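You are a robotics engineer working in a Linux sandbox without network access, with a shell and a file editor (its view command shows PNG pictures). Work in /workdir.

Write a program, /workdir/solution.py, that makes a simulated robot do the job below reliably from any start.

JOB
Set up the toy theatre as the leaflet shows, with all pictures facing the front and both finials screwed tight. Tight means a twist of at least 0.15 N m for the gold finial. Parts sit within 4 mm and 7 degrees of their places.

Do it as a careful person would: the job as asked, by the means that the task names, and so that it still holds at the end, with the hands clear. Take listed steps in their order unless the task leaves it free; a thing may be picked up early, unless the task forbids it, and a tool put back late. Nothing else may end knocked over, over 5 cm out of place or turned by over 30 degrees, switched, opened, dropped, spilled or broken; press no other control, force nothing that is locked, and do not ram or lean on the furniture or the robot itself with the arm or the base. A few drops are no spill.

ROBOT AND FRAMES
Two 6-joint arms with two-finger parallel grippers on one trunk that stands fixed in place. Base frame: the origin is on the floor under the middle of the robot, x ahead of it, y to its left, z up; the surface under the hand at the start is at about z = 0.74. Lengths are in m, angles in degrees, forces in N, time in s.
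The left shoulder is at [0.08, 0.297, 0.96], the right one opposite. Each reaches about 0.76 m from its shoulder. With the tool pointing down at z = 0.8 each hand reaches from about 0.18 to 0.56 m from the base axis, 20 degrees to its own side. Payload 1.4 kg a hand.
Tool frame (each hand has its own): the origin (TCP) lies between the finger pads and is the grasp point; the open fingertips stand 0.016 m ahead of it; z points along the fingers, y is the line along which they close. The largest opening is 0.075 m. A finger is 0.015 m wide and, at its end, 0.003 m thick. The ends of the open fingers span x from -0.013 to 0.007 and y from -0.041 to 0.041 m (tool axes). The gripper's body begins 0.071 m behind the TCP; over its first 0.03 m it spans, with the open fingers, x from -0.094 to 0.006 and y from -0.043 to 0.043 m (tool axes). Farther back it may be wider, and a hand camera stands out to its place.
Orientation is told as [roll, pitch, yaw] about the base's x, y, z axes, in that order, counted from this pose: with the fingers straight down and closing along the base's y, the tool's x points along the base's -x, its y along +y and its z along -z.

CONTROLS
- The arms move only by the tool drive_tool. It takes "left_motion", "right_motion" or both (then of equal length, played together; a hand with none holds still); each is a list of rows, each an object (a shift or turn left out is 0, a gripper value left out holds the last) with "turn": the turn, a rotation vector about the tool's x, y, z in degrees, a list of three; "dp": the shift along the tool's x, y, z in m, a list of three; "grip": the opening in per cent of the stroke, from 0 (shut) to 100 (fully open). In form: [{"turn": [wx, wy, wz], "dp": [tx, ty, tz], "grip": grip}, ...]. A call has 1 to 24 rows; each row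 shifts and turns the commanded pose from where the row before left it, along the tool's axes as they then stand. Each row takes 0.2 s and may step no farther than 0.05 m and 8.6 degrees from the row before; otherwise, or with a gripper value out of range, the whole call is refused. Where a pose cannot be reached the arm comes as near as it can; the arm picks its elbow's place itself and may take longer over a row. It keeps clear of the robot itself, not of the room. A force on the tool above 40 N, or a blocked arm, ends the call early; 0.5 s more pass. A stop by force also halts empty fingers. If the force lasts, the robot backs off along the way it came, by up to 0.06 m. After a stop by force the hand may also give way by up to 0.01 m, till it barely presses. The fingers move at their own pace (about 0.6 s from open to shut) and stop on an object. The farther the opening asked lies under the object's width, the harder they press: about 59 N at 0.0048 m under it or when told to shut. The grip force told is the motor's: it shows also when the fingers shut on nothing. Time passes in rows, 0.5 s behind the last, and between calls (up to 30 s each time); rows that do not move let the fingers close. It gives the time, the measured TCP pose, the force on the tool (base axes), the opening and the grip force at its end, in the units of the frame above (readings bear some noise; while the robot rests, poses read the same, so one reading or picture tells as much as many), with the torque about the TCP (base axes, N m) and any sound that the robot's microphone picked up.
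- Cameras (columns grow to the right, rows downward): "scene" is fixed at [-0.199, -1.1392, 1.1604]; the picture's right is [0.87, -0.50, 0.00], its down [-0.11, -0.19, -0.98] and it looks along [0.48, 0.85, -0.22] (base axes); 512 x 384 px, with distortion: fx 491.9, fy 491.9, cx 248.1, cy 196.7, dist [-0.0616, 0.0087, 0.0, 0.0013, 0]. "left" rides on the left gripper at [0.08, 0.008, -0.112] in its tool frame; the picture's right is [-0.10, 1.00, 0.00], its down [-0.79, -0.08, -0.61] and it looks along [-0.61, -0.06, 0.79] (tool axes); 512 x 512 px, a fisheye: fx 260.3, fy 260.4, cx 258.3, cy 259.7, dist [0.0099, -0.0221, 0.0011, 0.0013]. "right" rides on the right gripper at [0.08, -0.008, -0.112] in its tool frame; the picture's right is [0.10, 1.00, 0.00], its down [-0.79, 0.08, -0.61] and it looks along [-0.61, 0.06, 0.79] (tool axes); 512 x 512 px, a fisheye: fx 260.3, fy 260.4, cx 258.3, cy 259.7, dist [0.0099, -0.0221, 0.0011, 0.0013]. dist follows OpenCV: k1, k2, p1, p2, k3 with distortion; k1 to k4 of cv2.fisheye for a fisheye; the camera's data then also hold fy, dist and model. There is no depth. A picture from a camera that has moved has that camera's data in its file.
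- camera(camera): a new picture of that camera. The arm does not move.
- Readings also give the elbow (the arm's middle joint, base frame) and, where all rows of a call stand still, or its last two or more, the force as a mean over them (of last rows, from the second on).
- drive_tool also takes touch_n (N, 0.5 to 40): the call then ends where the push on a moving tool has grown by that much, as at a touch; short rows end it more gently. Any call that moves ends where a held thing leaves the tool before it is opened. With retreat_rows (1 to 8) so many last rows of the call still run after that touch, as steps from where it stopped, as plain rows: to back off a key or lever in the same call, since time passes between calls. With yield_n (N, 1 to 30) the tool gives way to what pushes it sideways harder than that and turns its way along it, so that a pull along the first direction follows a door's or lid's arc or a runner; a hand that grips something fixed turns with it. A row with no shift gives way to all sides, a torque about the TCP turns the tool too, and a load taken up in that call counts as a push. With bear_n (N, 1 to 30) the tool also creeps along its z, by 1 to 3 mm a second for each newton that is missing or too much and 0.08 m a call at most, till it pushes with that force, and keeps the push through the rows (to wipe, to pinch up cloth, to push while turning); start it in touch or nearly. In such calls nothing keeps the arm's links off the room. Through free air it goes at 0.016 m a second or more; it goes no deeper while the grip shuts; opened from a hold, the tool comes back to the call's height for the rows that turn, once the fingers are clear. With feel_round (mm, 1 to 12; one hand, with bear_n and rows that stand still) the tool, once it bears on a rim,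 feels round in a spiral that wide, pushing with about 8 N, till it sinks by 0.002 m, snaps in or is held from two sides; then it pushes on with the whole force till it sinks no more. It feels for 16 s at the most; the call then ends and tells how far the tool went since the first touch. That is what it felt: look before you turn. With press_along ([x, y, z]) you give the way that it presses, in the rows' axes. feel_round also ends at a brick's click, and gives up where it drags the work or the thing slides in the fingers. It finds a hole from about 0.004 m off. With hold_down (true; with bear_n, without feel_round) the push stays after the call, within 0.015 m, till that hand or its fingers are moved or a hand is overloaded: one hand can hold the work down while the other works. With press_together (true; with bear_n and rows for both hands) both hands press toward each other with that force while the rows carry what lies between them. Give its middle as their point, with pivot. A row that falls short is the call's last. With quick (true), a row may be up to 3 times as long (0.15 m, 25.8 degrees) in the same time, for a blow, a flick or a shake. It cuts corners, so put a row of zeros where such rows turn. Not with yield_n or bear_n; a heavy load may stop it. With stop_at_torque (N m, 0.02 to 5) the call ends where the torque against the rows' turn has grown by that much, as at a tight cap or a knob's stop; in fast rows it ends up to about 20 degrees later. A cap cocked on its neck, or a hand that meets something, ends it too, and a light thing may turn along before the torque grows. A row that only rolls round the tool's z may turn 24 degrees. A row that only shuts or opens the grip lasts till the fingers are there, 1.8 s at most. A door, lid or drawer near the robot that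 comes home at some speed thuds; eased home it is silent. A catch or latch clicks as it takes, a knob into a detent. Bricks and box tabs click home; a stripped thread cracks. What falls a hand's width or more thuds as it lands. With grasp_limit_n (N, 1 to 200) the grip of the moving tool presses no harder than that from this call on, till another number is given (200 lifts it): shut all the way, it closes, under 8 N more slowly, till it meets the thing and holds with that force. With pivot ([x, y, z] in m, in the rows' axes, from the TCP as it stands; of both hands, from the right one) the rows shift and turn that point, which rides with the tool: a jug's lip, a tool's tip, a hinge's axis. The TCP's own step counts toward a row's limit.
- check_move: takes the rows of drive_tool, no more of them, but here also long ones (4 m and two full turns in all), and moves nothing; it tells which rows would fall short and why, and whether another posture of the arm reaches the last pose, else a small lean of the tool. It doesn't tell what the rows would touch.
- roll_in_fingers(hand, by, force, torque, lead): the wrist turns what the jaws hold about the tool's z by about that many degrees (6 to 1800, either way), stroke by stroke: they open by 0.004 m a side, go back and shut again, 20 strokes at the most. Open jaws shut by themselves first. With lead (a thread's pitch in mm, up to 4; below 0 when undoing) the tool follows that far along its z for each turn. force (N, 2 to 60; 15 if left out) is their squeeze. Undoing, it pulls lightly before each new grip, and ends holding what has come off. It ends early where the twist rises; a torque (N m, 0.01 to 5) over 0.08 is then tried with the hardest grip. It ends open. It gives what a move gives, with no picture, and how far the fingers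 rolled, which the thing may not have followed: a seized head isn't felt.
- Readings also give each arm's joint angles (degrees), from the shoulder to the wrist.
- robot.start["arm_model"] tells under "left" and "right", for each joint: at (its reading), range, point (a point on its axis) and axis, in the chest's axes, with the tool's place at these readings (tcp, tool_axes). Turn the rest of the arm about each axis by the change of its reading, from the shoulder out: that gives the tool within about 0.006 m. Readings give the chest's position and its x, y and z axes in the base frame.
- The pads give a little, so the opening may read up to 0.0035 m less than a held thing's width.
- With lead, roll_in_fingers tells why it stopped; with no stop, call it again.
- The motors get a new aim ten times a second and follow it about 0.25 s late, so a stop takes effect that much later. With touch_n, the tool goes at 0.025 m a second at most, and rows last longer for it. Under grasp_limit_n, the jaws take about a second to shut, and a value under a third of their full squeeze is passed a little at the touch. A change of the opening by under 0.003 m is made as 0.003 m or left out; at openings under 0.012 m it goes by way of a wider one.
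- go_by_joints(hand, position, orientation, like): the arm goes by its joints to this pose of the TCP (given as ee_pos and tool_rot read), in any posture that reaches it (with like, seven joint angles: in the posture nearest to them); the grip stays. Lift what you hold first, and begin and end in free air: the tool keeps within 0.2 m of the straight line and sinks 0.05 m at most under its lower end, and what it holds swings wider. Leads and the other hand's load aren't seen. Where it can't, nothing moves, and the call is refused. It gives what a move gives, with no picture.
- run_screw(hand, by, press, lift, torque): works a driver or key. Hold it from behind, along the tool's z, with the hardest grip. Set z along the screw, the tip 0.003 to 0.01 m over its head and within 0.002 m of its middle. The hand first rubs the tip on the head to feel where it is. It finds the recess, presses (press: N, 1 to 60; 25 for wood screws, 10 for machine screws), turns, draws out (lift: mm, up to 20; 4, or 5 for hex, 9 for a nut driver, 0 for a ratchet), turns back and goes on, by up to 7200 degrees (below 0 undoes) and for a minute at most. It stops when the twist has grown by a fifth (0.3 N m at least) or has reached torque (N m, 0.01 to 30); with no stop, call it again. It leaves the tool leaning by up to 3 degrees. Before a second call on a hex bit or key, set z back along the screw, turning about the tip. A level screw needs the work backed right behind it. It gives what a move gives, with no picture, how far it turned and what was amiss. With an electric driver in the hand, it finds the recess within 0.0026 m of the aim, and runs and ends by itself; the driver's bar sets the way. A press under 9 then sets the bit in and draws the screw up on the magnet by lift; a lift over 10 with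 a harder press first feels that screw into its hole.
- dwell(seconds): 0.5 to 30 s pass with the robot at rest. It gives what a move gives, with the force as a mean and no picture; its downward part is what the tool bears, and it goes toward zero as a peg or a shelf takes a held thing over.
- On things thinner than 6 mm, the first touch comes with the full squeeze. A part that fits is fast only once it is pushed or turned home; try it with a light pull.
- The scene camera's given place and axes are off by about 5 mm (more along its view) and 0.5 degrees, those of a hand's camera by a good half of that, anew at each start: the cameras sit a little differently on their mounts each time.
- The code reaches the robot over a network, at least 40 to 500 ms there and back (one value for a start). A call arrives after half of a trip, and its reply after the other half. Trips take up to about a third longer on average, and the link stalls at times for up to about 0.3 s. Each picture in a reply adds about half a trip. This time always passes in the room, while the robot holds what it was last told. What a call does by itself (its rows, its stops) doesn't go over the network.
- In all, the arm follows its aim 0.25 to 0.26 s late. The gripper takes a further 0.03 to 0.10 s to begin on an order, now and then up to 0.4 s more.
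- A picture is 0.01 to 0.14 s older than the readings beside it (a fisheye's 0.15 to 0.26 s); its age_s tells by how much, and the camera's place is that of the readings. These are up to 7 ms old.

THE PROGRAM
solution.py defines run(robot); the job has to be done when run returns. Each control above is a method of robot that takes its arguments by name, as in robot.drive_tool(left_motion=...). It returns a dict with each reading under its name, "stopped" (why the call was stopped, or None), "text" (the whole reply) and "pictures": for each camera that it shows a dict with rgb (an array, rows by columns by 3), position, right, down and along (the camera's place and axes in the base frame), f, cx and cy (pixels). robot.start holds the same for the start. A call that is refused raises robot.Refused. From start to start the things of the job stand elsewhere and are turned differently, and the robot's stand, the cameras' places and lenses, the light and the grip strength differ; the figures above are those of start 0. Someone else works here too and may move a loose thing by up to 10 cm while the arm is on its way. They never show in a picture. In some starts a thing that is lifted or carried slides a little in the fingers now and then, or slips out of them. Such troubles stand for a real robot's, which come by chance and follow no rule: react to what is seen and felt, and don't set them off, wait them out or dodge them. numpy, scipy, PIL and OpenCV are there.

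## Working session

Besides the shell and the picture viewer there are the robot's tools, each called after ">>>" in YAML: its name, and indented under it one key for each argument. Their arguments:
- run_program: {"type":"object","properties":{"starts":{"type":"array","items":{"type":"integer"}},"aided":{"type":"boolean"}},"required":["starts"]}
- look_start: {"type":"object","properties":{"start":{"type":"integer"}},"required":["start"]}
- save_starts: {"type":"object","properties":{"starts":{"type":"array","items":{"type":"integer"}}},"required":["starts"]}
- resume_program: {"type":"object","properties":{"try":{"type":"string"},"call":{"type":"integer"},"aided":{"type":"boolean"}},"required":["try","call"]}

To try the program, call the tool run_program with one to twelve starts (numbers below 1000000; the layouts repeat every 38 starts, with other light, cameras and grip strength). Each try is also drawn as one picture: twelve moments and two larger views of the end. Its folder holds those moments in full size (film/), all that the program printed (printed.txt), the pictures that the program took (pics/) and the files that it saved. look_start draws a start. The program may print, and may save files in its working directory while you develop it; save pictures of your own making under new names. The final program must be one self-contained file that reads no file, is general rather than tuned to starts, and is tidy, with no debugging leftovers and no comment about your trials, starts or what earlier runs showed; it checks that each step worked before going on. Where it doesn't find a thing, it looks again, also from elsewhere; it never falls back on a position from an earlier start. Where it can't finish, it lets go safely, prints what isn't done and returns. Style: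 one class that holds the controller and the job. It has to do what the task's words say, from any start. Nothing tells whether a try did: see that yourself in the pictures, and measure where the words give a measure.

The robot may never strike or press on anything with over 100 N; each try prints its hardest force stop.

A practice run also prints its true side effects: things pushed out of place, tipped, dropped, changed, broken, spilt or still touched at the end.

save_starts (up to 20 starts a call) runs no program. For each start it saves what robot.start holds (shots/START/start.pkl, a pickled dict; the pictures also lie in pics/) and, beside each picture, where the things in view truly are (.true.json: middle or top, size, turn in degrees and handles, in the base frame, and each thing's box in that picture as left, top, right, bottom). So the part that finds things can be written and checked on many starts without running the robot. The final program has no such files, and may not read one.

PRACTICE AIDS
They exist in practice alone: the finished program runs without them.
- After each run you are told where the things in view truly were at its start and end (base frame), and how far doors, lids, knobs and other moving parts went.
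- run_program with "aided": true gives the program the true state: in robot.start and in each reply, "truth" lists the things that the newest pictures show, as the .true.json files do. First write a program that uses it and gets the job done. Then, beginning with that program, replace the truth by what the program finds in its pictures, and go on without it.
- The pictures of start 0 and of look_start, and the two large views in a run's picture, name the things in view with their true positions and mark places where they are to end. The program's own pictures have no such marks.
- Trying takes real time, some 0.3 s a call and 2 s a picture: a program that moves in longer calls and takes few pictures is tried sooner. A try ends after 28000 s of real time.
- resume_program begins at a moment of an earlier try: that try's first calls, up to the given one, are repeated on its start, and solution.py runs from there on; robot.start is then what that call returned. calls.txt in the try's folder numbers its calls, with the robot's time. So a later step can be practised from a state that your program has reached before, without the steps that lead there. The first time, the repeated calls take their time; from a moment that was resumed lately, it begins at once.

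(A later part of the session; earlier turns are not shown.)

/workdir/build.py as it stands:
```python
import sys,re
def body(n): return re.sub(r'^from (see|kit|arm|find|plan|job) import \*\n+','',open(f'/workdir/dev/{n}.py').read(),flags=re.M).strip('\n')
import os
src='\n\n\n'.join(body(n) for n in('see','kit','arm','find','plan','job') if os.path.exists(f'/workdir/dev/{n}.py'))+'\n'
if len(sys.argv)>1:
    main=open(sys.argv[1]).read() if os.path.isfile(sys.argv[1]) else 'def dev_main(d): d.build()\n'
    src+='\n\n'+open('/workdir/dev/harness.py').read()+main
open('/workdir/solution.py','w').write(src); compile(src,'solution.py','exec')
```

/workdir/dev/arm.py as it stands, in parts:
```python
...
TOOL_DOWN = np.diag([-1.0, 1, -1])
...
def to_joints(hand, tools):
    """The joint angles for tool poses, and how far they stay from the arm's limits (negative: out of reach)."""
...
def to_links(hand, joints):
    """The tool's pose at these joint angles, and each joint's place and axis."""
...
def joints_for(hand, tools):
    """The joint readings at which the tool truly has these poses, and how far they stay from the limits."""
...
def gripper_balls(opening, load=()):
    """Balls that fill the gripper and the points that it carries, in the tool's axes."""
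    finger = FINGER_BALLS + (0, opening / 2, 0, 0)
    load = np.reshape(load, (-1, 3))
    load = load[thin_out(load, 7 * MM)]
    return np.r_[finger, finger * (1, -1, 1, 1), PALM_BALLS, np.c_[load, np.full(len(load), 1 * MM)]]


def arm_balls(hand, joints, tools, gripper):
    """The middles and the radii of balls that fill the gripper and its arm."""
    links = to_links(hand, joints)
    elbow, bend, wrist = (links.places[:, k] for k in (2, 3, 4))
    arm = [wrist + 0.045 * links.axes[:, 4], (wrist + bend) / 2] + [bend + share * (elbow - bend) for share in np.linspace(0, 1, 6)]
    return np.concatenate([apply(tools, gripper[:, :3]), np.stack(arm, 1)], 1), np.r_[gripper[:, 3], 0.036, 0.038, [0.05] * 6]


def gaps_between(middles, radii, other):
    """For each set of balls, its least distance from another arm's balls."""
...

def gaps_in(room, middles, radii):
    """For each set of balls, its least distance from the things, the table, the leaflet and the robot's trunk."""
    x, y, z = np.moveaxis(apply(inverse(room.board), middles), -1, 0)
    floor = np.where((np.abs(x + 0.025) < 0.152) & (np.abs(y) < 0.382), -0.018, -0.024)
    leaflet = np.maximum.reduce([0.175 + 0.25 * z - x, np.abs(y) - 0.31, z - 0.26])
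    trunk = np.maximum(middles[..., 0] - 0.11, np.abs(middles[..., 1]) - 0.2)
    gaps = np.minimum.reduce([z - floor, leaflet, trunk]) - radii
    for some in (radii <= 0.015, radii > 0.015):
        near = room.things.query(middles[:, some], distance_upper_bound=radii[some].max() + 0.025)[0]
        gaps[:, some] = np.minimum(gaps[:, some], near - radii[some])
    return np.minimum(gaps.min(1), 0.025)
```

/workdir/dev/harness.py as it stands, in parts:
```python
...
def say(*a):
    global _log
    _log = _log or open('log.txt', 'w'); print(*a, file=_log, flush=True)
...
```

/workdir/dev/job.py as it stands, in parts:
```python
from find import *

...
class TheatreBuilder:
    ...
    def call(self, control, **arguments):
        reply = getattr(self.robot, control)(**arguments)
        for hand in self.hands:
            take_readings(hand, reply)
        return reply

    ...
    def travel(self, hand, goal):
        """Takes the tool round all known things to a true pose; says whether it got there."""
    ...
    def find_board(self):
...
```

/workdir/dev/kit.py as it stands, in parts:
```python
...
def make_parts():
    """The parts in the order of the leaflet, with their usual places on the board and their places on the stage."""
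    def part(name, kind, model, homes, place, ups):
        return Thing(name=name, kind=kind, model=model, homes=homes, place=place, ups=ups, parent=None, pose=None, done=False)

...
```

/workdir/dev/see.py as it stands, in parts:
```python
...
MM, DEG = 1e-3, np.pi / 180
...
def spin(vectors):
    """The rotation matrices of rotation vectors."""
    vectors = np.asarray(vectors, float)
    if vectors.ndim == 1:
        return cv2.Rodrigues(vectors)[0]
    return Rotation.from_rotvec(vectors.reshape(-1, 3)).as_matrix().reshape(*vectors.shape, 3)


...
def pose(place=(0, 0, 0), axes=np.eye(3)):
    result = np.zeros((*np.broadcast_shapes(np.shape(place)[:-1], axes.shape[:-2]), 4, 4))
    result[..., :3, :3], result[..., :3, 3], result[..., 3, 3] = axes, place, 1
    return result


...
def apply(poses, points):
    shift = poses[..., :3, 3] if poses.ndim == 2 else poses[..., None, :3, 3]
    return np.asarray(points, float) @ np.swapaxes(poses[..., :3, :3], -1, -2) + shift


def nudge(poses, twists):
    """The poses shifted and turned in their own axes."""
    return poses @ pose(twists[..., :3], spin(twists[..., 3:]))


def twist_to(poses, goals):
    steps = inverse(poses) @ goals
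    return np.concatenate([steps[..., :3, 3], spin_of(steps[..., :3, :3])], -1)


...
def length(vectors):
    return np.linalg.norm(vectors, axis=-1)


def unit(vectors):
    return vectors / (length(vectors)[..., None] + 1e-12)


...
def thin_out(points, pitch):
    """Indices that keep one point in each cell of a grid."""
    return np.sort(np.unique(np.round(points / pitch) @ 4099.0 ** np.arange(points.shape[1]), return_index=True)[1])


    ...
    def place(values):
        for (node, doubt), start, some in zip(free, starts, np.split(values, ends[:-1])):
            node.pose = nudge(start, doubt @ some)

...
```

>>> run_program:
  starts: [7]

```text
start 7: the program ran to its end; ended at 17 s after 50 calls; force stops 0; side effects: none; picture: runs/013_start7/film.png
truly, at the start (base frame, m): flower bank cutout middle [0.233, 0.27, 0.765], turned -90.0 degrees; creature cutout middle [0.287, 0.269, 0.796], turned -90.0 degrees; oak tree cutout middle [0.343, 0.32, 0.804], turned -90.0 degrees; pine tree cutout middle [0.343, 0.22, 0.8], turned -90.0 degrees; tower cutout middle [0.34, -0.265, 0.81], turned -90.0 degrees; mountain cutout middle [0.401, 0.27, 0.791], turned -90.0 degrees; night sky cutout middle [0.459, 0.27, 0.815], turned -90.0 degrees; left curtain post middle [0.445, -0.223, 0.829], turned -91.0 degrees; right curtain post middle [0.42, -0.23, 0.778], turned 73.0 degrees; theatre arch middle [0.345, -0.15, 0.774], turned -180.0 degrees; gold finial middle [0.267, -0.209, 0.759], turned 176.0 degrees; gold finial middle [0.252, -0.262, 0.759], turned 26.0 degrees; theatre stage middle [0.37, 0.02, 0.755], turned -90.0 degrees; theatre parts board middle [0.345, 0.02, 0.752], turned -90.0 degrees; theatre leaflet middle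 [0.643, -0.064, 0.873], turned -93.0 degrees
truly, at the end (base frame, m): flower bank cutout middle [0.233, 0.27, 0.765], turned -90.0 degrees; creature cutout middle [0.287, 0.269, 0.796], turned -90.0 degrees; oak tree cutout middle [0.343, 0.32, 0.804], turned -90.0 degrees; pine tree cutout middle [0.343, 0.22, 0.8], turned -90.0 degrees; tower cutout middle [0.34, -0.265, 0.81], turned -90.0 degrees; mountain cutout middle [0.401, 0.27, 0.791], turned -90.0 degrees; night sky cutout middle [0.459, 0.27, 0.815], turned -90.0 degrees; left curtain post middle [0.445, -0.223, 0.829], turned -91.0 degrees; right curtain post middle [0.42, -0.23, 0.778], turned 73.0 degrees; theatre arch middle [0.345, -0.15, 0.774], turned -180.0 degrees; gold finial middle [0.267, -0.209, 0.759], turned 176.0 degrees; gold finial middle [0.252, -0.262, 0.759], turned 26.0 degrees; theatre stage middle [0.37, 0.02, 0.755], turned -90.0 degrees; theatre parts board middle [0.345, 0.02, 0.752], turned -90.0 degrees; theatre leaflet middle [0.643, -0.064, 0.873], turned -93.0 degrees
real 16s
```

```bash
cd /workdir && cut -c1-330 runs/013_start7/log.txt | head -60
```

```text
#1 < set_opening left 0.02 -> None 0.8s F[-0.1 -0.2  0.1] w19.7
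#2 < set_opening right 0.02 -> None 0.9s F[-0.1  0.7  0.2] w19.7
45 0 0 [0. 1. 0.] 0.14 spare 39 39 gap 100 every row is in reach
45 0 0 [0. 1. 0.] 0.1 spare 42 42 gap 60 every row is in reach
45 0 0 [0. 1. 0.] 0.07 spare 43 43 gap 30 every row is in reach
45 0 0 [0. 1. 0.] 0.05 spare 44 44 gap 10 every row is in reach
45 0 0 [0. 1. 0.] 0.035 spare 45 45 gap -4 every row is in reach
45 0 0 [0. 1. 0.] 0.02 spare 46 46 gap -5 every row is in reach
45 -90 90 [0. 1. 0.] 0.14 spare 41 41 gap 67 every row is in reach
45 -90 90 [0. 1. 0.] 0.1 spare 43 43 gap 27 every row is in reach
45 -90 90 [0. 1. 0.] 0.07 spare 45 45 gap -3 every row is in reach
45 -90 90 [0. 1. 0.] 0.05 spare 46 46 gap -23 every row is in reach
45 -90 90 [0. 1. 0.] 0.035 spare 46 46 gap -13 every row is in reach
45 -90 90 [0. 1. 0.] 0.02 spare 47 47 gap -26 every row is in reach
85 0 0 [0. 1. 0.] 0.14 spare 9 9 gap 106 every row is in reach
85 0 0 [0. 1. 0.] 0.1 spare 12 12 gap 66 every row is in reach
85 0 0 [0. 1. 0.] 0.07 spare 14 14 gap 36 every row is in reach
85 0 0 [0. 1. 0.] 0.05 spare 15 15 gap 16 every row is in reach
85 0 0 [0. 1. 0.] 0.035 spare 16 16 gap 1 every row is in reach
85 0 0 [0. 1. 0.] 0.02 spare 17 17 gap -3 every row is in reach
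85 -90 0 [0. 1. 0.] 0.14 spare 11 9 gap 107 every row is in reach
85 -90 0 [0. 1. 0.] 0.1 spare 14 12 gap 67 every row is in reach
85 -90 0 [0. 1. 0.] 0.07 spare 17 14 gap 38 every row is in reach
85 -90 0 [0. 1. 0.] 0.05 spare 18 15 gap 18 every row is in reach
85 -90 0 [0. 1. 0.] 0.035 spare 19 16 gap 6 every row is in reach
85 -90 0 [0. 1. 0.] 0.02 spare 20 17 gap -1 every row is in reach
45 0 0 [0. 0. 1.] 0.14 spare 31 49 gap 38 every row is in reach
45 0 0 [0. 0. 1.] 0.1 spare 35 49 gap 9 every row is in reach
45 0 0 [0. 0. 1.] 0.07 spare 39 49 gap -7 every row is in reach
45 0 0 [0. 0. 1.] 0.05 spare 41 49 gap -11 every row is in reach
45 0 0 [0. 0. 1.] 0.035 spare 42 49 gap -9 every row is in reach
45 0 0 [0. 0. 1.] 0.02 spare 44 48 gap -6 every row is in reach
45 0 0 [1. 0. 0.] 0.14 spare 28 51 gap 45 every row is in reach
45 0 0 [1. 0. 0.] 0.1 spare 38 50 gap 16 every row is in reach
45 0 0 [1. 0. 0.] 0.07 spare 41 50 gap 9 every row is in reach
45 0 0 [1. 0. 0.] 0.05 spare 42 49 gap 3 every row is in reach
45 0 0 [1. 0. 0.] 0.035 spare 44 49 gap -4 every row is in reach
45 0 0 [1. 0. 0.] 0.02 spare 45 48 gap -8 every row is in reach
25 0 0 [0. 1. 0.] 0.14 spare 24 24 gap 103 every row is in reach
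25 0 0 [0. 1. 0.] 0.1 spare 24 24 gap 63 every row is in reach
25 0 0 [0. 1. 0.] 0.07 spare 24 24 gap 33 every row is in reach
25 0 0 [0. 1. 0.] 0.05 spare 24 24 gap 13 every row is in reach
25 0 0 [0. 1. 0.] 0.035 spare 24 24 gap -2 every row is in reach
25 0 0 [0. 1. 0.] 0.02 spare 24 24 gap -10 every row is in reach
25 -90 90 [0. 1. 0.] 0.14 spare 25 25 gap 5 every row is in reach
25 -90 90 [0. 1. 0.] 0.1 spare 25 25 gap -19 every row is in reach
25 -90 90 [0. 1. 0.] 0.07 spare 25 25 gap -34 left hand would fall short: row 1 (row 1: the arm would meet the other arm; short by 0.031 m and 10.0 degrees; no clear posture reaches the last pose from here; it does with the tool turned by [-21.0, -19.0, 9.0] degrees about the base axes)
25 -90 90 [0. 1. 0.] 0.05 spare 25 25 gap -32 left hand would fall short: row 1 (row 1: the arm would meet the other arm; short by 0.056 m and 17.0 degrees; no clear posture reaches the last pose from here; it does with the tool turned by [-30.0, 0.0, 0.0] degrees about the base axes)
25 -90 90 [0. 1. 0.] 0.035 spare 25 25 gap -44 left hand would fall short: row 1 (row 1: the arm would meet the other arm; short by 0.073 m and 23.0 degrees; no clear posture reaches the last pose from here; it does with the tool turned by [-21.0, 19.0, -9.0] degrees about the base axes)
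25 -90 90 [0. 1. 0.] 0.02 spare 25 25 gap -46 left hand would fall short: row 1 (row 1: the arm would meet the other arm; short by 0.087 m and 26.0 degrees; no clear posture reaches the last pose from here; it does with the tool turned by [-21.0, 19.0, -9.0] degrees about the base axes) | right hand would fall short: row 1 (row 
== checkpoint 2 end t=2.6
```

```bash
cd /workdir
cat > tmp/m_fric.py <<'E'
def dev_main(d):
    d.find_board(); out=[]
    for h in d.hands:
        d.travel(h,pose((0.40,0.2*h.side,0.95),spin(-20*h.side*DEG*X)@spin(-60*h.side*DEG*Z)@TOOL_DOWN))
    C={h.name:h.read for h in d.hands}; q0={h.name:h.joints for h in d.hands}; rec=[]
    seq=[2,1.75,1.5,1.25,1,.75,.5,0,-1,-2,-1.75,-1.5,-1.25,-1,-.5,0,3,0,0.1,0.2,0.3,1,1.1,1.2,1.2]
    for c in seq:
        kw={}
        for h in d.hands:
            T=to_links(h,q0[h.name]+c*DEG*np.array([.5,.5,.5,1,1,1])).tool; t=twist_to(C[h.name],T); n=int(length(t[:3])/0.008)+1
            kw[h.name+'_motion']=t; C[h.name]=T
        n=int(max(length(t[:3]) for t in kw.values())/0.008)+1
        rows={}
        for k,t in kw.items():
            P=nudge(np.eye(4),np.arange(n+1)[:,None]/n*t); s=twist_to(P[:-1],P[1:]); rows[k]=[{'dp':x[:3].tolist(),'turn':(x[3:]/DEG).tolist()} for x in s]
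        d.call('drive_tool',**rows)
        np.set_printoptions(precision=2)
        say(f'{c:5.2f}',*[(q0[h.name]+c*DEG*np.array([.5,.5,.5,1,1,1])-h.joints)/DEG for h in d.hands],d.left.force)
E
python build.py tmp/m_fric.py
```

```text
(no output)
```

>>> run_program:
  starts: [7,45]

```text
start 7: the program ran to its end; ended at 36 s after 27 calls; force stops 0; side effects: none; picture: runs/014_start7/film.png
truly, at the start (base frame, m): flower bank cutout middle [0.233, 0.27, 0.765], turned -90.0 degrees; creature cutout middle [0.287, 0.269, 0.796], turned -90.0 degrees; oak tree cutout middle [0.343, 0.32, 0.804], turned -90.0 degrees; pine tree cutout middle [0.343, 0.22, 0.8], turned -90.0 degrees; tower cutout middle [0.34, -0.265, 0.81], turned -90.0 degrees; mountain cutout middle [0.401, 0.27, 0.791], turned -90.0 degrees; night sky cutout middle [0.459, 0.27, 0.815], turned -90.0 degrees; left curtain post middle [0.445, -0.223, 0.829], turned -91.0 degrees; right curtain post middle [0.42, -0.23, 0.778], turned 73.0 degrees; theatre arch middle [0.345, -0.15, 0.774], turned -180.0 degrees; gold finial middle [0.267, -0.209, 0.759], turned 176.0 degrees; gold finial middle [0.252, -0.262, 0.759], turned 26.0 degrees; theatre stage middle [0.37, 0.02, 0.755], turned -90.0 degrees; theatre parts board middle [0.345, 0.02, 0.752], turned -90.0 degrees; theatre leaflet middle [0.643, -0.064, 0.873], turned -93.0 degrees
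truly, at the end (base frame, m): flower bank cutout middle [0.233, 0.27, 0.765], turned -90.0 degrees; creature cutout middle [0.287, 0.269, 0.796], turned -90.0 degrees; oak tree cutout middle [0.343, 0.32, 0.804], turned -90.0 degrees; pine tree cutout middle [0.343, 0.22, 0.8], turned -90.0 degrees; tower cutout middle [0.34, -0.265, 0.81], turned -90.0 degrees; mountain cutout middle [0.401, 0.27, 0.791], turned -90.0 degrees; night sky cutout middle [0.459, 0.27, 0.815], turned -90.0 degrees; left curtain post middle [0.445, -0.223, 0.829], turned -91.0 degrees; right curtain post middle [0.42, -0.23, 0.778], turned 73.0 degrees; theatre arch middle [0.345, -0.15, 0.774], turned -180.0 degrees; gold finial middle [0.267, -0.209, 0.759], turned 176.0 degrees; gold finial middle [0.252, -0.262, 0.759], turned 26.0 degrees; theatre stage middle [0.37, 0.02, 0.755], turned -90.0 degrees; theatre parts board middle [0.345, 0.02, 0.752], turned -90.0 degrees; theatre leaflet middle [0.643, -0.064, 0.873], turned -93.0 degrees; folded red t-shirt middle [0.5, -0.514, 0.771], turned -89.0 degrees
real 30s

start 45: the program ran to its end; ended at 34 s after 27 calls; force stops 0; side effects: none; picture: runs/014_start45/film.png
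truly, at the start (base frame, m): flower bank cutout middle [0.233, 0.27, 0.765], turned -90.0 degrees; creature cutout middle [0.287, 0.269, 0.796], turned -90.0 degrees; oak tree cutout middle [0.343, 0.32, 0.804], turned -90.0 degrees; pine tree cutout middle [0.343, 0.22, 0.8], turned -90.0 degrees; tower cutout middle [0.34, -0.265, 0.81], turned -90.0 degrees; mountain cutout middle [0.401, 0.27, 0.791], turned -90.0 degrees; night sky cutout middle [0.459, 0.27, 0.815], turned -90.0 degrees; left curtain post middle [0.445, -0.223, 0.829], turned -91.0 degrees; right curtain post middle [0.42, -0.23, 0.778], turned 73.0 degrees; theatre arch middle [0.345, -0.15, 0.774], turned -180.0 degrees; gold finial middle [0.267, -0.209, 0.759], turned 176.0 degrees; gold finial middle [0.252, -0.262, 0.759], turned 26.0 degrees; folded red t-shirt middle [0.5, -0.515, 0.771], turned -89.0 degrees; folded red t-shirt middle [0.51, -0.511, 0.75], turned -91.0 degrees; theatre parts board middle [0.345, 0.02, 0.752], turned -90.0 degrees; theatre stage middle [0.37, 0.02, 0.755], turned -90.0 degrees
truly, at the end (base frame, m): flower bank cutout middle [0.233, 0.27, 0.765], turned -90.0 degrees; creature cutout middle [0.287, 0.269, 0.796], turned -90.0 degrees; oak tree cutout middle [0.343, 0.32, 0.804], turned -90.0 degrees; pine tree cutout middle [0.343, 0.22, 0.8], turned -90.0 degrees; tower cutout middle [0.34, -0.265, 0.81], turned -90.0 degrees; mountain cutout middle [0.401, 0.27, 0.791], turned -90.0 degrees; night sky cutout middle [0.459, 0.27, 0.815], turned -90.0 degrees; left curtain post middle [0.445, -0.223, 0.829], turned -91.0 degrees; right curtain post middle [0.42, -0.23, 0.778], turned 73.0 degrees; theatre arch middle [0.345, -0.15, 0.774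], turned -180.0 degrees; gold finial middle [0.267, -0.209, 0.759], turned 176.0 degrees; gold finial middle [0.252, -0.262, 0.759], turned 26.0 degrees; theatre stage middle [0.37, 0.02, 0.755], turned -90.0 degrees; theatre parts board middle [0.345, 0.02, 0.752], turned -90.0 degrees; theatre leaflet middle [0.643, -0.064, 0.873], turned -93.0 degrees; folded red t-shirt middle [0.5, -0.515, 0.771], turned -89.0 degrees
real 28s
```

```bash
cd /workdir && for k in 7 45; do tail -28 runs/014_start$k/log.txt | cut -c1-200; done
```

```text
#1 < travel left [400. 200. 950.] -> True 4.0s F[-1.4  0.6  0. ] w75.1 err[-1.1  1.6  0.5  0.4  0.2  0.4]
#2 < travel right [ 400. -200.  950.] -> True 2.6s F[5.4 0.9 0.5] w75.1 err[ 0.7  1.4 -1.  -0.2  0.4  0.1]
 2.00 [0.33 0.13 0.26 0.37 0.58 0.63] [ 0.39  1.01 -0.52  0.69  0.16  0.17] [-1.6  0.5  0.5]
 1.75 [0.18 0.   0.07 0.29 0.26 0.28] [ 0.35  0.63 -0.56  0.12 -0.06 -0.26] [-0.8  0.2 -0.9]
 1.50 [ 0.06 -0.19  0.05  0.07  0.28  0.36] [ 0.18  0.41 -0.5   0.08 -0.19 -0.47] [-4.6  0.6 -1.5]
 1.25 [ 0.15 -0.22 -0.21  0.08  0.1   0.09] [ 0.18  0.3  -0.66  0.   -0.37 -0.5 ] [-2.1  0.  -0.2]
 1.00 [ 0.   -0.45 -0.02 -0.19  0.26  0.2 ] [ 0.07  0.34 -0.92  0.16 -0.29 -0.51] [-0.6  0.  -0.6]
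 0.75 [-0.03 -0.52  0.13 -0.24  0.27  0.12] [ 0.11  0.44 -0.84  0.5  -0.37 -0.47] [-1.2 -1.   0.2]
 0.50 [-0.08 -0.53  0.04 -0.3   0.36  0.4 ] [-0.09  0.33 -0.87  0.46 -0.19 -0.2 ] [ 2.  -0.1 -0.2]
 0.00 [-0.04 -0.53 -0.09 -0.2   0.21  0.21] [ 0.18  0.43 -0.64  0.35 -0.46 -0.41] [-0.4  1.3 -0.8]
-1.00 [-0.03 -0.39 -0.21  0.02  0.03 -0.1 ] [ 0.02  0.44 -1.07  0.19 -0.33 -0.48] [ 0.4 -0.1 -0.2]
-2.00 [-0.06 -0.33 -0.21 -0.01 -0.07  0.26] [ 0.04  0.07 -0.83  0.   -0.45 -0.52] [-1.4  0.6 -0.7]
-1.75 [-0.02 -0.07 -0.16  0.37  0.18  0.36] [-0.03  0.54 -0.76  0.59 -0.29 -0.23] [ 2.2 -1.   0.5]
-1.50 [ 0.03 -0.06  0.07  0.45  0.39  0.34] [ 0.2   0.74 -0.71  0.66 -0.09  0.06] [ 1.9 -0.9 -0.4]
-1.25 [0.05 0.08 0.04 0.09 0.67 0.57] [ 0.23  0.84 -0.78  0.72  0.08  0.1 ] [-1.2 -0.3 -0.6]
-1.00 [0.18 0.22 0.01 0.35 0.54 0.6 ] [ 0.25  1.   -0.79  0.88  0.31  0.21] [0.5 0.  0.7]
-0.50 [ 0.17  0.38 -0.06  0.56  0.62  0.46] [ 0.26  0.93 -0.53  0.68  0.33  0.36] [ 3.7 -0.3  1.3]
 0.00 [ 0.12 -0.01  0.34  0.21  0.72  0.58] [ 0.35  0.8  -0.36  0.52  0.09 -0.01] [ 2.1 -0.1  1.4]
 3.00 [0.08 0.07 0.41 0.23 0.73 0.75] [ 0.5   1.16 -0.62  0.54 -0.19 -0.1 ] [ 3.1 -1.1  0.9]
 0.00 [-0.13 -0.47 -0.11 -0.26  0.15  0.49] [-0.03  0.52 -1.1   0.3  -0.38 -0.57] [ 0.3 -0.3  0.6]
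 0.10 [-0.04 -0.46 -0.04 -0.17  0.18  0.44] [ 0.17  0.57 -1.07  0.59 -0.28 -0.39] [-0.1 -1.1 -1.2]
 0.20 [ 0.01 -0.43  0.06 -0.11  0.28  0.55] [ 0.21  0.67 -0.91  0.35 -0.24 -0.24] [0.7 0.1 0.2]
 0.30 [-0.01 -0.23 -0.12  0.09  0.38  0.61] [ 0.17  0.72 -0.93  0.66 -0.14 -0.11] [-4.2  1.1 -1.3]
 1.00 [ 0.14  0.14 -0.05  0.69  0.51  0.59] [ 0.45  0.97 -0.72  0.73  0.01  0.08] [-1.3  0.4 -0.3]
 1.10 [0.02 0.18 0.01 0.22 0.62 0.74] [ 0.36  0.96 -0.56  0.73  0.19  0.21] [-1.1 -0.2 -0.5]
 1.20 [0.07 0.2  0.09 0.31 0.72 0.85] [ 0.44  0.85 -0.67  0.66  0.02  0.13] [ 1.  -1.4  0.2]
 1.20 [0.07 0.2  0.09 0.31 0.72 0.85] [ 0.44  0.85 -0.67  0.66  0.02  0.13] [-0.4 -0.9  0.2]
== checkpoint 27 end t=35.8
#1 < travel left [400. 200. 950.] -> True 3.8s F[0.  0.6 0.8] w75.0 err[-1.8  2.7  2.   0.3 -0.1  0.6]
#2 < travel right [ 400. -200.  950.] -> True 2.1s F[-0.5  0.2  0.2] w75.0 err[-0.8 -2.4  1.3 -0.2  0.1 -0.6]
 2.00 [ 0.47 -0.04  0.74  0.02  0.34  0.1 ] [-0.02  0.2  -0.03  0.68 -0.03 -0.13] [-0.5 -0.2  0.8]
 1.75 [ 0.34 -0.34  0.53 -0.1   0.16  0.08] [-0.22  0.1  -0.15  0.37 -0.06 -0.27] [ 4.1 -1.2  1.4]
 1.50 [ 0.47 -0.54  0.51 -0.31 -0.1   0.06] [-0.34  0.01 -0.35  0.28 -0.24 -0.39] [ 3.7 -0.1  0.2]
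 1.25 [ 0.38 -0.55  0.22 -0.   -0.22  0.03] [-0.35 -0.13 -0.34  0.1  -0.36 -0.5 ] [-1.3 -0.4 -0.2]
 1.00 [ 0.26 -0.67  0.29 -0.17 -0.41  0.05] [-0.52 -0.23 -0.09 -0.07 -0.32 -0.16] [ 0.2  0.3 -0.5]
 0.75 [ 0.24 -0.79  0.33 -0.41 -0.45 -0.1 ] [-0.51 -0.4  -0.13  0.23 -0.45 -0.3 ] [-0.6  0.2 -0.6]
 0.50 [ 0.19 -0.77  0.42 -0.39 -0.29 -0.06] [-0.49 -0.45  0.1   0.19 -0.29 -0.3 ] [-2.1 -0.2 -2. ]
 0.00 [ 0.25 -0.78  0.4  -0.39 -0.29 -0.25] [-0.38 -0.62  0.01 -0.22 -0.51 -0.65] [-3.5  1.6 -1.4]
-1.00 [ 0.11 -0.71  0.56 -0.45 -0.22 -0.09] [-0.64 -0.74 -0.02 -0.2  -0.26 -0.27] [ 0.7 -0.4 -0.7]
-2.00 [-0.19 -0.69  0.5  -0.26 -0.09  0.13] [-0.38 -0.61 -0.31  0.02 -0.61 -0.62] [ 1.1 -0.6 -0.2]
-1.75 [-0.06 -0.67  0.76 -0.16  0.15  0.3 ] [-0.38 -0.37 -0.    0.1  -0.23 -0.4 ] [2.3 0.  0.6]
-1.50 [-0.06 -0.45  0.53  0.12  0.23  0.42] [-0.29 -0.19  0.09  0.42 -0.04 -0.11] [ 1.6 -0.4  0.9]
-1.25 [ 0.06 -0.41  0.62  0.09  0.36  0.46] [-0.37 -0.12  0.23  0.46  0.02 -0.21] [-1.  -0.3  1.2]
-1.00 [ 0.04 -0.32  0.47  0.33  0.51  0.62] [-0.2  -0.02 -0.02  0.38  0.14 -0.08] [4.2 0.  1.8]
-0.50 [ 0.24 -0.5   0.8  -0.15  0.49  0.51] [-0.12  0.15  0.1   0.61  0.11 -0.06] [-0.4 -0.3 -0.3]
 0.00 [ 0.48 -0.15  0.21  0.25  0.16  0.38] [-0.12  0.29  0.11  0.54  0.05  0.14] [ 1.4 -1.   0.7]
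 3.00 [ 0.43 -0.03  0.53  0.14  0.26  0.49] [-0.1   0.16  0.26  0.48  0.22  0.1 ] [4.5 0.  1.7]
 0.00 [ 0.25 -0.98  0.81 -0.62 -0.43 -0.17] [-0.31 -0.72  0.14 -0.32 -0.44 -0.63] [-4.1  1.  -1.1]
 0.10 [ 0.18 -0.81  0.76 -0.29 -0.33  0.  ] [-0.3  -0.46  0.25  0.16 -0.29 -0.44] [ 3.2 -0.7  0.4]
 0.20 [ 0.2  -0.64  0.66 -0.29 -0.09  0.07] [-0.26 -0.34  0.23  0.27 -0.19 -0.33] [ 0.3  0.8 -0.3]
 0.30 [ 0.19 -0.59  0.7  -0.19  0.01  0.24] [-0.42 -0.28  0.01  0.41 -0.15 -0.28] [ 0.8 -0.5  0.3]
 1.00 [ 0.32 -0.26  0.44  0.22  0.35  0.46] [ 0.09  0.08 -0.03  0.66 -0.09 -0.19] [ 2.2 -0.4  1. ]
 1.10 [ 0.41 -0.32  0.55 -0.11  0.31  0.27] [-0.32  0.06 -0.06  0.53  0.03 -0.01] [-1.7  0.4 -0.7]
 1.20 [ 0.27 -0.26  0.56 -0.01  0.41  0.47] [-0.27  0.11 -0.01  0.63  0.13  0.09] [-0.2  0.5 -0.2]
 1.20 [ 0.27 -0.26  0.56 -0.01  0.41  0.47] [-0.27  0.1  -0.04  0.65  0.13  0.09] [-0.4 -0.4  0.9]
== checkpoint 27 end t=33.5
```

```bash
cd /workdir
cat dev/mfit.py; python - <<'E'
import pickle
L=pickle.load(open('/workdir/tmp/loc8.pkl','rb'))
for k,v in L.items(): print(k,v[2],v[3],round(float(v[5]),2) if v[5] is not None else None,end=' | ')
E
```

```text
from dbg import *
import see
def shape_like(solids,ref=None,pitch=2.5*MM):
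    faces,paints,edges=(np.concatenate(e) for e in zip(*solids))
    counts=ref.counts if ref is not None else np.maximum(1,np.round(np.linalg.norm(edges[:,1]-edges[:,0],axis=1)/pitch)).astype(int)
    share=np.concatenate([(np.arange(n)+0.5)/n for n in counts]+[[]])[:,None]; edges=np.repeat(edges,counts,0)
    return Thing(faces=faces,paints=paints,points=edges[:,0]*(1-share)+edges[:,1]*share,runs=unit(edges[:,1]-edges[:,0]),counts=counts,middle=faces.mean((0,1)),radius=length(faces-faces.mean((0,1))).max())
def mfit(build,P,names,items,rounds=5,sig=2.0,reach=3,verbose=True):
    """build(P)-> {node name: solids}; items: list of (view, nodes, wanted, free) ; free frames may be shared"""
    frees=[]
    for it in items:
        for n,L in it[3]:
            if not any(n is m for m,_ in frees): frees.append((n,L))
    P0=dict(P)
    for rd in range(rounds):
        M={k:shape_like(v) for k,v in build(P).items()}
        dM=[{k:shape_like(v,M[k]).points-M[k].points for k,v in build({**P,n:P[n]+0.05}).items()} for n in names]
        trees={k:cKDTree(m.points) for k,m in M.items() if len(m.points)}
        off=np.cumsum([len(names)]+[L.shape[1] for _,L in frees]); N=off[-1]; A=[];St=[];Me=[]
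        for view,nodes,wanted,free in items:
            for n in nodes:
                if n.name in M: n.model=M[n.name]
            m=outlines(view,nodes,wanted)
            if not len(m.owner): continue
            J=np.zeros((len(m.owner),N)); pts=m.points.copy(); idx={}
            for k,n in enumerate(nodes):
                if n.name in trees and (m.owner==k).any(): idx[k]=trees[n.name].query(pts[m.owner==k])[1]
            for j,d in enumerate(dM):
                m.points=pts.copy()
                for k,ii in idx.items(): m.points[m.owner==k]+=d[nodes[k].name][ii]
                J[:,j]=offsets_of([m])/0.05*sig
            m.points=pts
            for n,L in free:
                f=[n is x for x,_ in frees].index(True); T=n.pose
                for j in range(L.shape[1]): n.pose=nudge(T,L[:,j]*0.01); J[:,off[f]+j]=offsets_of([m])/0.01
                n.pose=T
            s,me=find_steps(m,reach); A.append(J);St.append(s);Me.append(me)
        A,St,Me=map(np.concatenate,(A,St,Me)); x=np.zeros(N); x0=np.zeros(N); x0[:len(names)]=[(P[n]-P0[n])/sig for n in names]
        for w in np.geomspace(1.6,0.8,6):
            mi=St-(A@x)[:,None]; we=Me*np.exp(-0.5*(mi/w)**2); tot=we.sum(1); tr=tot/(tot+0.1)*np.minimum(1,tot+0.3)/(w*w)
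            H=A.T@(tr[:,None]*A)+np.eye(N); r=(we*mi).sum(1)/(tot+1e-9); x+=np.linalg.solve(H,A.T@(tr*r)-x-x0)
        for j,n in enumerate(names): P[n]+=x[j]*sig
        for f,(n,L) in enumerate(frees): n.pose=nudge(n.pose,L@x[off[f]:off[f+1]])
    sd=np.sqrt(np.diag(np.linalg.inv(H)))[:len(names)]*sig
    if verbose: print('rms',np.sqrt((tr*r*r).sum()/tr.sum()).round(3),' '.join(f'{n}={P[n]:.2f}'+(f'(±{s:.1f})' if s>0.25 else '') for n,s in zip(names,sd)))
    M={k:shape_like(v) for k,v in build(P).items()}
    for it in items:
        for n in it[1]:
            if n.name in M: n.model=M[n.name]
    return P
('007', 0)  right 675.0 | ('007', 1)  left 1019.0 | ('007', 2) flower_front left 687.0 | ('007', 3) flower_front left 681.0 | ('007', 4) pre left 786.0 | ('007', 5) at left 545.0 | ('007', 6) gripped left 549.0 | ('007', 7) lifted left 860.0 | ('007', 8) flower_held left 1257.0 | ('007', 9) creature_front left 968.0 | ('007', 10) creature_front left 927.0 | ('007', 11) pre left 867.0 | ('007', 12) at left 815.0 | ('007', 13) gripped left 837.0 | ('007', 14) lifted left 991.0 | ('007', 15) creature_held left 1411.0 | ('007', 16) pine_front left 1135.0 | ('007', 17) pine_front left 1043.0 | ('007', 18) pre left 882.0 | ('007', 19) at left 816.0 | ('007', 20) gripped left 884.0 | ('007', 21) lifted left 1036.0 | ('007', 22) pine_held left 1452.0 | ('007', 23) oak_front left 1017.0 | ('007', 24) oak_front left 721.0 | ('007', 25) pre left 750.0 | ('007', 26) at left 701.0 | ('007', 27) gripped left 689.0 | ('007', 28) lifted left 790.0 | ('007', 29) oak_held left 1432.0 | ('007', 30) mountain_front left 893.0 | ('007', 31) mountain_front left 649.0 | ('007', 32) pre left 820.0 | ('007', 33) at left 656.0 | ('007', 34) gripped left 624.0 | ('007', 35) lifted left 908.0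 | ('007', 36) mountain_held left 1508.0 | ('007', 37) sky_front left 881.0 | ('007', 38) sky_front left 548.0 | ('007', 39) pre left 983.0 | ('007', 40) at left 1033.0 | ('007', 41) gripped left 891.0 | ('007', 42) lifted left 929.0 | ('007', 43) sky_held left 1299.0 | ('008', 0)  right 663.0 | ('008', 1)  left 1022.0 | ('008', 2) pre left 758.0 | ('008', 3) at left 561.0 | ('008', 4) gripped left 570.0 | ('008', 5) lifted left 801.0 | ('008', 6) flower_held left 750.0 | ('008', 7) creature_front left 982.0 | ('008', 8) creature_front left 871.0 | ('008', 9) pre left 846.0 | ('008', 10) at left 712.0 | ('008', 11) gripped left 719.0 | ('008', 12) lifted left 911.0 | ('008', 13) creature_held left 974.0 | ('008', 14) pine_front left 992.0 | ('008', 15) pine_front left 1008.0 | ('008', 16) pre left 866.0 | ('008', 17) at left 784.0 | ('008', 18) gripped left 818.0 | ('008', 19) lifted left 925.0 | ('008', 20) pine_held left 1069.0 | ('008', 21) oak_front left 933.0 | ('008', 22) oak_front left 786.0 | ('008', 23) pre left 743.0 | ('008', 24) at left 692.0 | ('008', 25) gripped left 688.0 | ('008', 26) lifted left 757.0 | ('008', 27) oak_held left 1051.0 | ('008', 28) oak_shown right 1109.0 | ('008', 29) mountain_front left 900.0 | ('008', 30) mountain_front left 642.0 | ('008', 31) pre left 887.0 | ('008', 32) at left 776.0 | ('008', 33) gripped left 747.0 | ('008', 34) lifted left 873.0 | ('008', 35) mountain_held left 841.0 | ('008', 36) sky_front left 797.0 | ('008', 37) sky_front left 535.0 | ('008', 38) pre left 940.0 | ('008', 39) at left 951.0 | ('008', 40) gripped left 925.0 | ('008', 41) lifted left 951.0 | ('008', 42) sky_held left 647.0 | ('008', 43) sky_shown right 832.0 | ('008', 44) tower_front right 521.0 | ('008', 45) tower_front right 778.0 | ('008', 46)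 finials right 588.0 | ('008', 47) finials right 636.0 | ('008', 48) lying right 493.0 | ('008', 49) arch_back right 829.0 | ('008', 50) pre right 469.0 | ('008', 51) at right 393.0 | ('008', 52) gripped right 451.0 | ('008', 53) lifted right 547.0 | ('008', 54) post right 198.0 | ('008', 55) post right 533.0 | ('008', 56) arch_front left 476.0 | 
```

```bash
cd /workdir && cat > dev/plan.py <<'E'
from find import *


# ---------------------------------------------------------------- grips

PAD = MM * np.array([(-3, 14.5), (4, 14.5), (-7, 8), (3, 8), (-12, 1), (2, 1), (-14, -6), (0, -6)])  # tool x, z
EDGE_HOLDS = {  # where a cutout that lies flat has parallel edges: closing axis, width, middle (y, z)
    'flower bank': [(2, 29, (0, 14.5)), (2, 26, (-55, 23))], 'creature': [(1, 43, (0, 26)), (1, 51, (0, 5))],
    'pine tree': [(1, 12, (0, 22)), (1, 45, (0, 29))], 'oak tree': [(1, 15, (0, 40)), (1, 68, (0, 78))],
    'tower': [(1, 28, (0, 45)), (1, 28, (0, 80))], 'mountain': [(2, 41, (56, 30)), (2, 61, (8, 30))], 'night sky': [],
}


def holds_of(part):
    """Where the part has parallel faces (mm): closing axis, width, middles, and how far past these the fingertips may go."""
    def line(x, y, zs):
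        return [(x, y, z) for z in zs]

    if part.kind == 'cutout':
        face = part.model.skin[part.model.skin[:, 0] < -1.9 * MM] * (0, 1, 1)
        face = face[np.argsort(-cKDTree(face).query_ball_point(face, 8 * MM, return_length=True), kind='stable')]
        return [(0, 4, face[thin_out(face, 0.006 + part.model.radius / 8)] / MM, (9,))] + [
            (axis, width, [(0, *middle)], (1.5,)) for axis, width, middle in EDGE_HOLDS[part.name]]
    if part.kind == 'post':
        inward, heights = -np.sign(part.place[1, 3]), (24, 50, 80, 110, 130)
        return [(0, 16, line(0, 0, heights), (5.5, 11)), (1, 16, line(0, 0, heights), (2.5,)),
                (1, 27.5, line(0, 5.7 * inward, (26,)), (5.5, 11)), (1, 23, line(0, 3.5 * inward, (58,)), (5.5, 11)),
                (1, 40.6, line(0, 12.3 * inward, (133,)), (5.5, 11))]
    if part.kind == 'arch':
        ys = (-75, -45, -20, 0, 20, 45, 75)
        return [(0, 24, [(-2, y, 4) for y in ys], (4, 9)), (0, 4, [(-12, y, 21 - abs(y) / 5) for y in ys[2:5]], (7,)),
                (2, 8, [(3, y, 4) for y in ys], (8,))]
    return [(0, 24, [(0, 0, 6)], (4,))]


def make_grips(part):
    """All poses of the tool, in the part's axes, in which it can hold the part, with their widths and costs."""
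    tree, found = cKDTree(part.model.skin), []
    angles = np.arange(0, 360, 15)[:, None] * DEG
    for axis, width, middles, depths in holds_of(part):
        across = np.eye(3)[axis]
        axes = spin(angles * across) @ np.roll(np.eye(3), axis - 1, 0)
        axes = np.concatenate([axes, axes * (-1, -1, 1)])
        if part.kind == 'finial':
            axes = (spin(angles[:12] * Z)[:, None] @ axes).reshape(-1, 3, 3)
        tools = np.concatenate([pose((np.array(middles)[:, None] + (depth - 16) * axes[:, :, 2]) * MM, axes).reshape(-1, 4, 4)
                                for depth in depths])
        pads = [np.insert(PAD, 1, side * width * MM / 2, 1) for side in (1, -1)]
        touch = np.sort([(tree.query(apply(tools, pad), distance_upper_bound=2.3 * MM)[0] < 1).mean(1) for pad in pads], 0)
        touch = 0.6 * touch[0] + 0.4 * touch[1]
        some = np.flatnonzero(touch > (0.45 if width == 4 else 0))
        balls = gripper_balls((width + 5) * MM)
        some = some[(tree.query(apply(tools[some], balls[:, :3]), distance_upper_bound=0.04)[0] > balls[:, 3]
                     + np.where(balls[:, 2] < -0.055, 5 * MM, 0)).all(1)]
        found.append((tools[some], np.full(len(some), width * MM), touch[some]))
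    tools, widths, touch = (np.concatenate(each) for each in zip(*found))
    lever = length((tools[:, :3, 3] - part.model.middle) * (1, 1, 0.3))
    return Thing(poses=tools, widths=widths, costs=1.5 * (1 - touch) ** 2 + (lever / 0.075) ** 2)


def some_of(grips, chosen):
    return Thing(poses=grips.poses[chosen], widths=grips.widths[chosen], costs=grips.costs[chosen])


def shifted(poses, shifts):
    return pose(poses[..., :3, 3] + shifts, poses[..., :3, :3])


def way_out(tools):
    """The direction in which open fingers leave these poses: backward and upward, without brushing what is between them."""
    return unit(0.7 * (Z - tools[..., :3, 1] * tools[..., 2:3, 1]) - tools[..., :3, 2])


def grip_costs(hand, part, grips, place, room, slack):
    """What each grip costs with the part at this place, with the fingers opened by the slack on either side.

    The cost is infinite where the arm can't reach the grip, leave it and lift it, or has no room to."""
    tools = place @ grips.poses
    costs = np.full(len(tools), np.inf)
    near = np.flatnonzero((to_joints(hand, tools)[1] > -8 * DEG) & (tools[:, 2, 2] < 0.3))
    itself = cKDTree(apply(place, part.model.skin))
    for width in np.unique(grips.widths[near]):
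        some = near[grips.widths[near] == width]
        out = way_out(tools[some])
        stops = np.array([shifted(tools[some], shift) for shift in (0, 0.016 * out, 0.04 * out, 0.025 * Z)])
        joints, spare = joints_for(hand, stops)
        spare, gaps = spare.min(0), np.full(len(some), 1.0)
        gripper = gripper_balls(min(width + 2 * slack, 0.075))
        for k in range(len(stops)):
            free = np.flatnonzero((spare > 2 * DEG) & (gaps > 2.5 * MM))
            middles, radii = arm_balls(hand, joints[k, free], stops[k, free], gripper)
            gaps[free] = np.minimum(gaps[free], gaps_in(room, middles, radii, 4 * MM))
            if k in (1, 2):
                gaps[free] *= (itself.query(middles, distance_upper_bound=0.06)[0] > radii + 0.5 * MM).all(1)
        costs[some] = np.where((spare > 2 * DEG) & (gaps > 2.5 * MM), grips.costs[some] + 2.5 * np.exp(-spare / (6 * DEG))
                               + 3 * np.exp(-np.maximum(gaps, 0) / (4 * MM)), np.inf)
    return costs


def grips_agree(giving, taking, widths, part_skin):
    """Whether one gripper can come to the second grip, and the other then leave the first (poses in the part's axes)."""
    for still, moving, (shut, opened) in ((giving, taking, widths), (taking, giving, widths[::-1])):
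        fixed, gripper = gripper_balls(shut), gripper_balls(min(opened + 0.02, 0.075))
        middles = apply(moving @ pose(-np.arange(0, 0.06, 0.015)[:, None] * Z), gripper[:, :3])
        if gaps_between(middles, gripper[:, 3], (apply(still, fixed[:, :3])[None], fixed[:, 3])).min() < 0.01:
            return False
        if (cKDTree(part_skin).query(middles)[0] < gripper[:, 3]).any():
            return False
    return True
E
python - <<'E'
import re
p='/workdir/dev/arm.py'; s=open(p).read()
s=s.replace('''def gaps_in(room, middles, radii):
    """For each set of balls, its least distance from the things, the table, the leaflet and the robot's trunk."""''','''def gaps_in(room, middles, radii, give=0):
    """For each set of balls, its least distance from the things, the table, the leaflet and the robot's trunk.

    The fingertips may come nearer to the table by 'give'."""''')
s=s.replace("gaps = np.minimum.reduce([z - floor, leaflet, trunk]) - radii","gaps = np.minimum.reduce([z - floor + give * (radii < 4 * MM), leaflet, trunk]) - radii")
s=s.replace("return np.minimum(gaps.min(1), 0.025)","return gaps.min(1, initial=0.025)")
open(p,'w').write(s)
p='/workdir/dev/job.py'; s=open(p).read(); s=s.replace('from find import *','from plan import *'); open(p,'w').write(s)
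E
cat > tmp/g1.py <<'E'
import sys,pickle,time; sys.path.insert(0,'/workdir/dev')
from job import *
for p in make_parts():
    t=time.time(); g=make_grips(p); print(p.name,len(g.costs),{round(w*1e3,1):(int((g.widths==w).sum()),round(g.costs[g.widths==w].min(),2)) for w in np.unique(g.widths).tolist()},f'{time.time()-t:.1f}s', np.linalg.det(g.poses).min().round(2))
E
python tmp/g1.py | sed 's/np.float64//g'
```

```text
flower bank 1050 {4.0: (984, (0.0)), 26.0: (34, (0.96)), 29.0: (32, (0.53))} 0.1s 1.0
creature 1483 {4.0: (1459, (0.0)), 43.0: (10, (0.63)), 51.0: (14, (0.64))} 0.2s 1.0
pine tree 1120 {4.0: (1076, (0.0)), 12.0: (2, (0.64)), 45.0: (42, (0.85))} 0.1s 1.0
oak tree 1389 {4.0: (1319, (0.0)), 15.0: (28, (0.6)), 68.0: (42, (0.59))} 0.1s 1.0
tower 1162 {4.0: (1108, (0.0)), 28.0: (54, (0.38))} 0.1s 1.0
mountain 1140 {4.0: (1140, (0.0))} 0.2s 1.0
night sky 1287 {4.0: (1287, (0.01))} 0.3s 1.0
left post 546 {16.0: (368, (0.01)), 23.0: (41, (0.28)), 27.5: (69, (0.25)), 40.6: (68, (0.23))} 0.1s 1.0
right post 548 {16.0: (370, (0.01)), 23.0: (41, (0.28)), 27.5: (69, (0.25)), 40.6: (68, (0.23))} 0.1s 1.0
arch 534 {4.0: (44, (0.05)), 8.0: (94, (0.05)), 24.0: (396, (0.08))} 0.1s 1.0
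left finial 576 {24.0: (576, (0.38))} 0.0s 1.0
right finial 576 {24.0: (576, (0.38))} 0.0s 1.0
```

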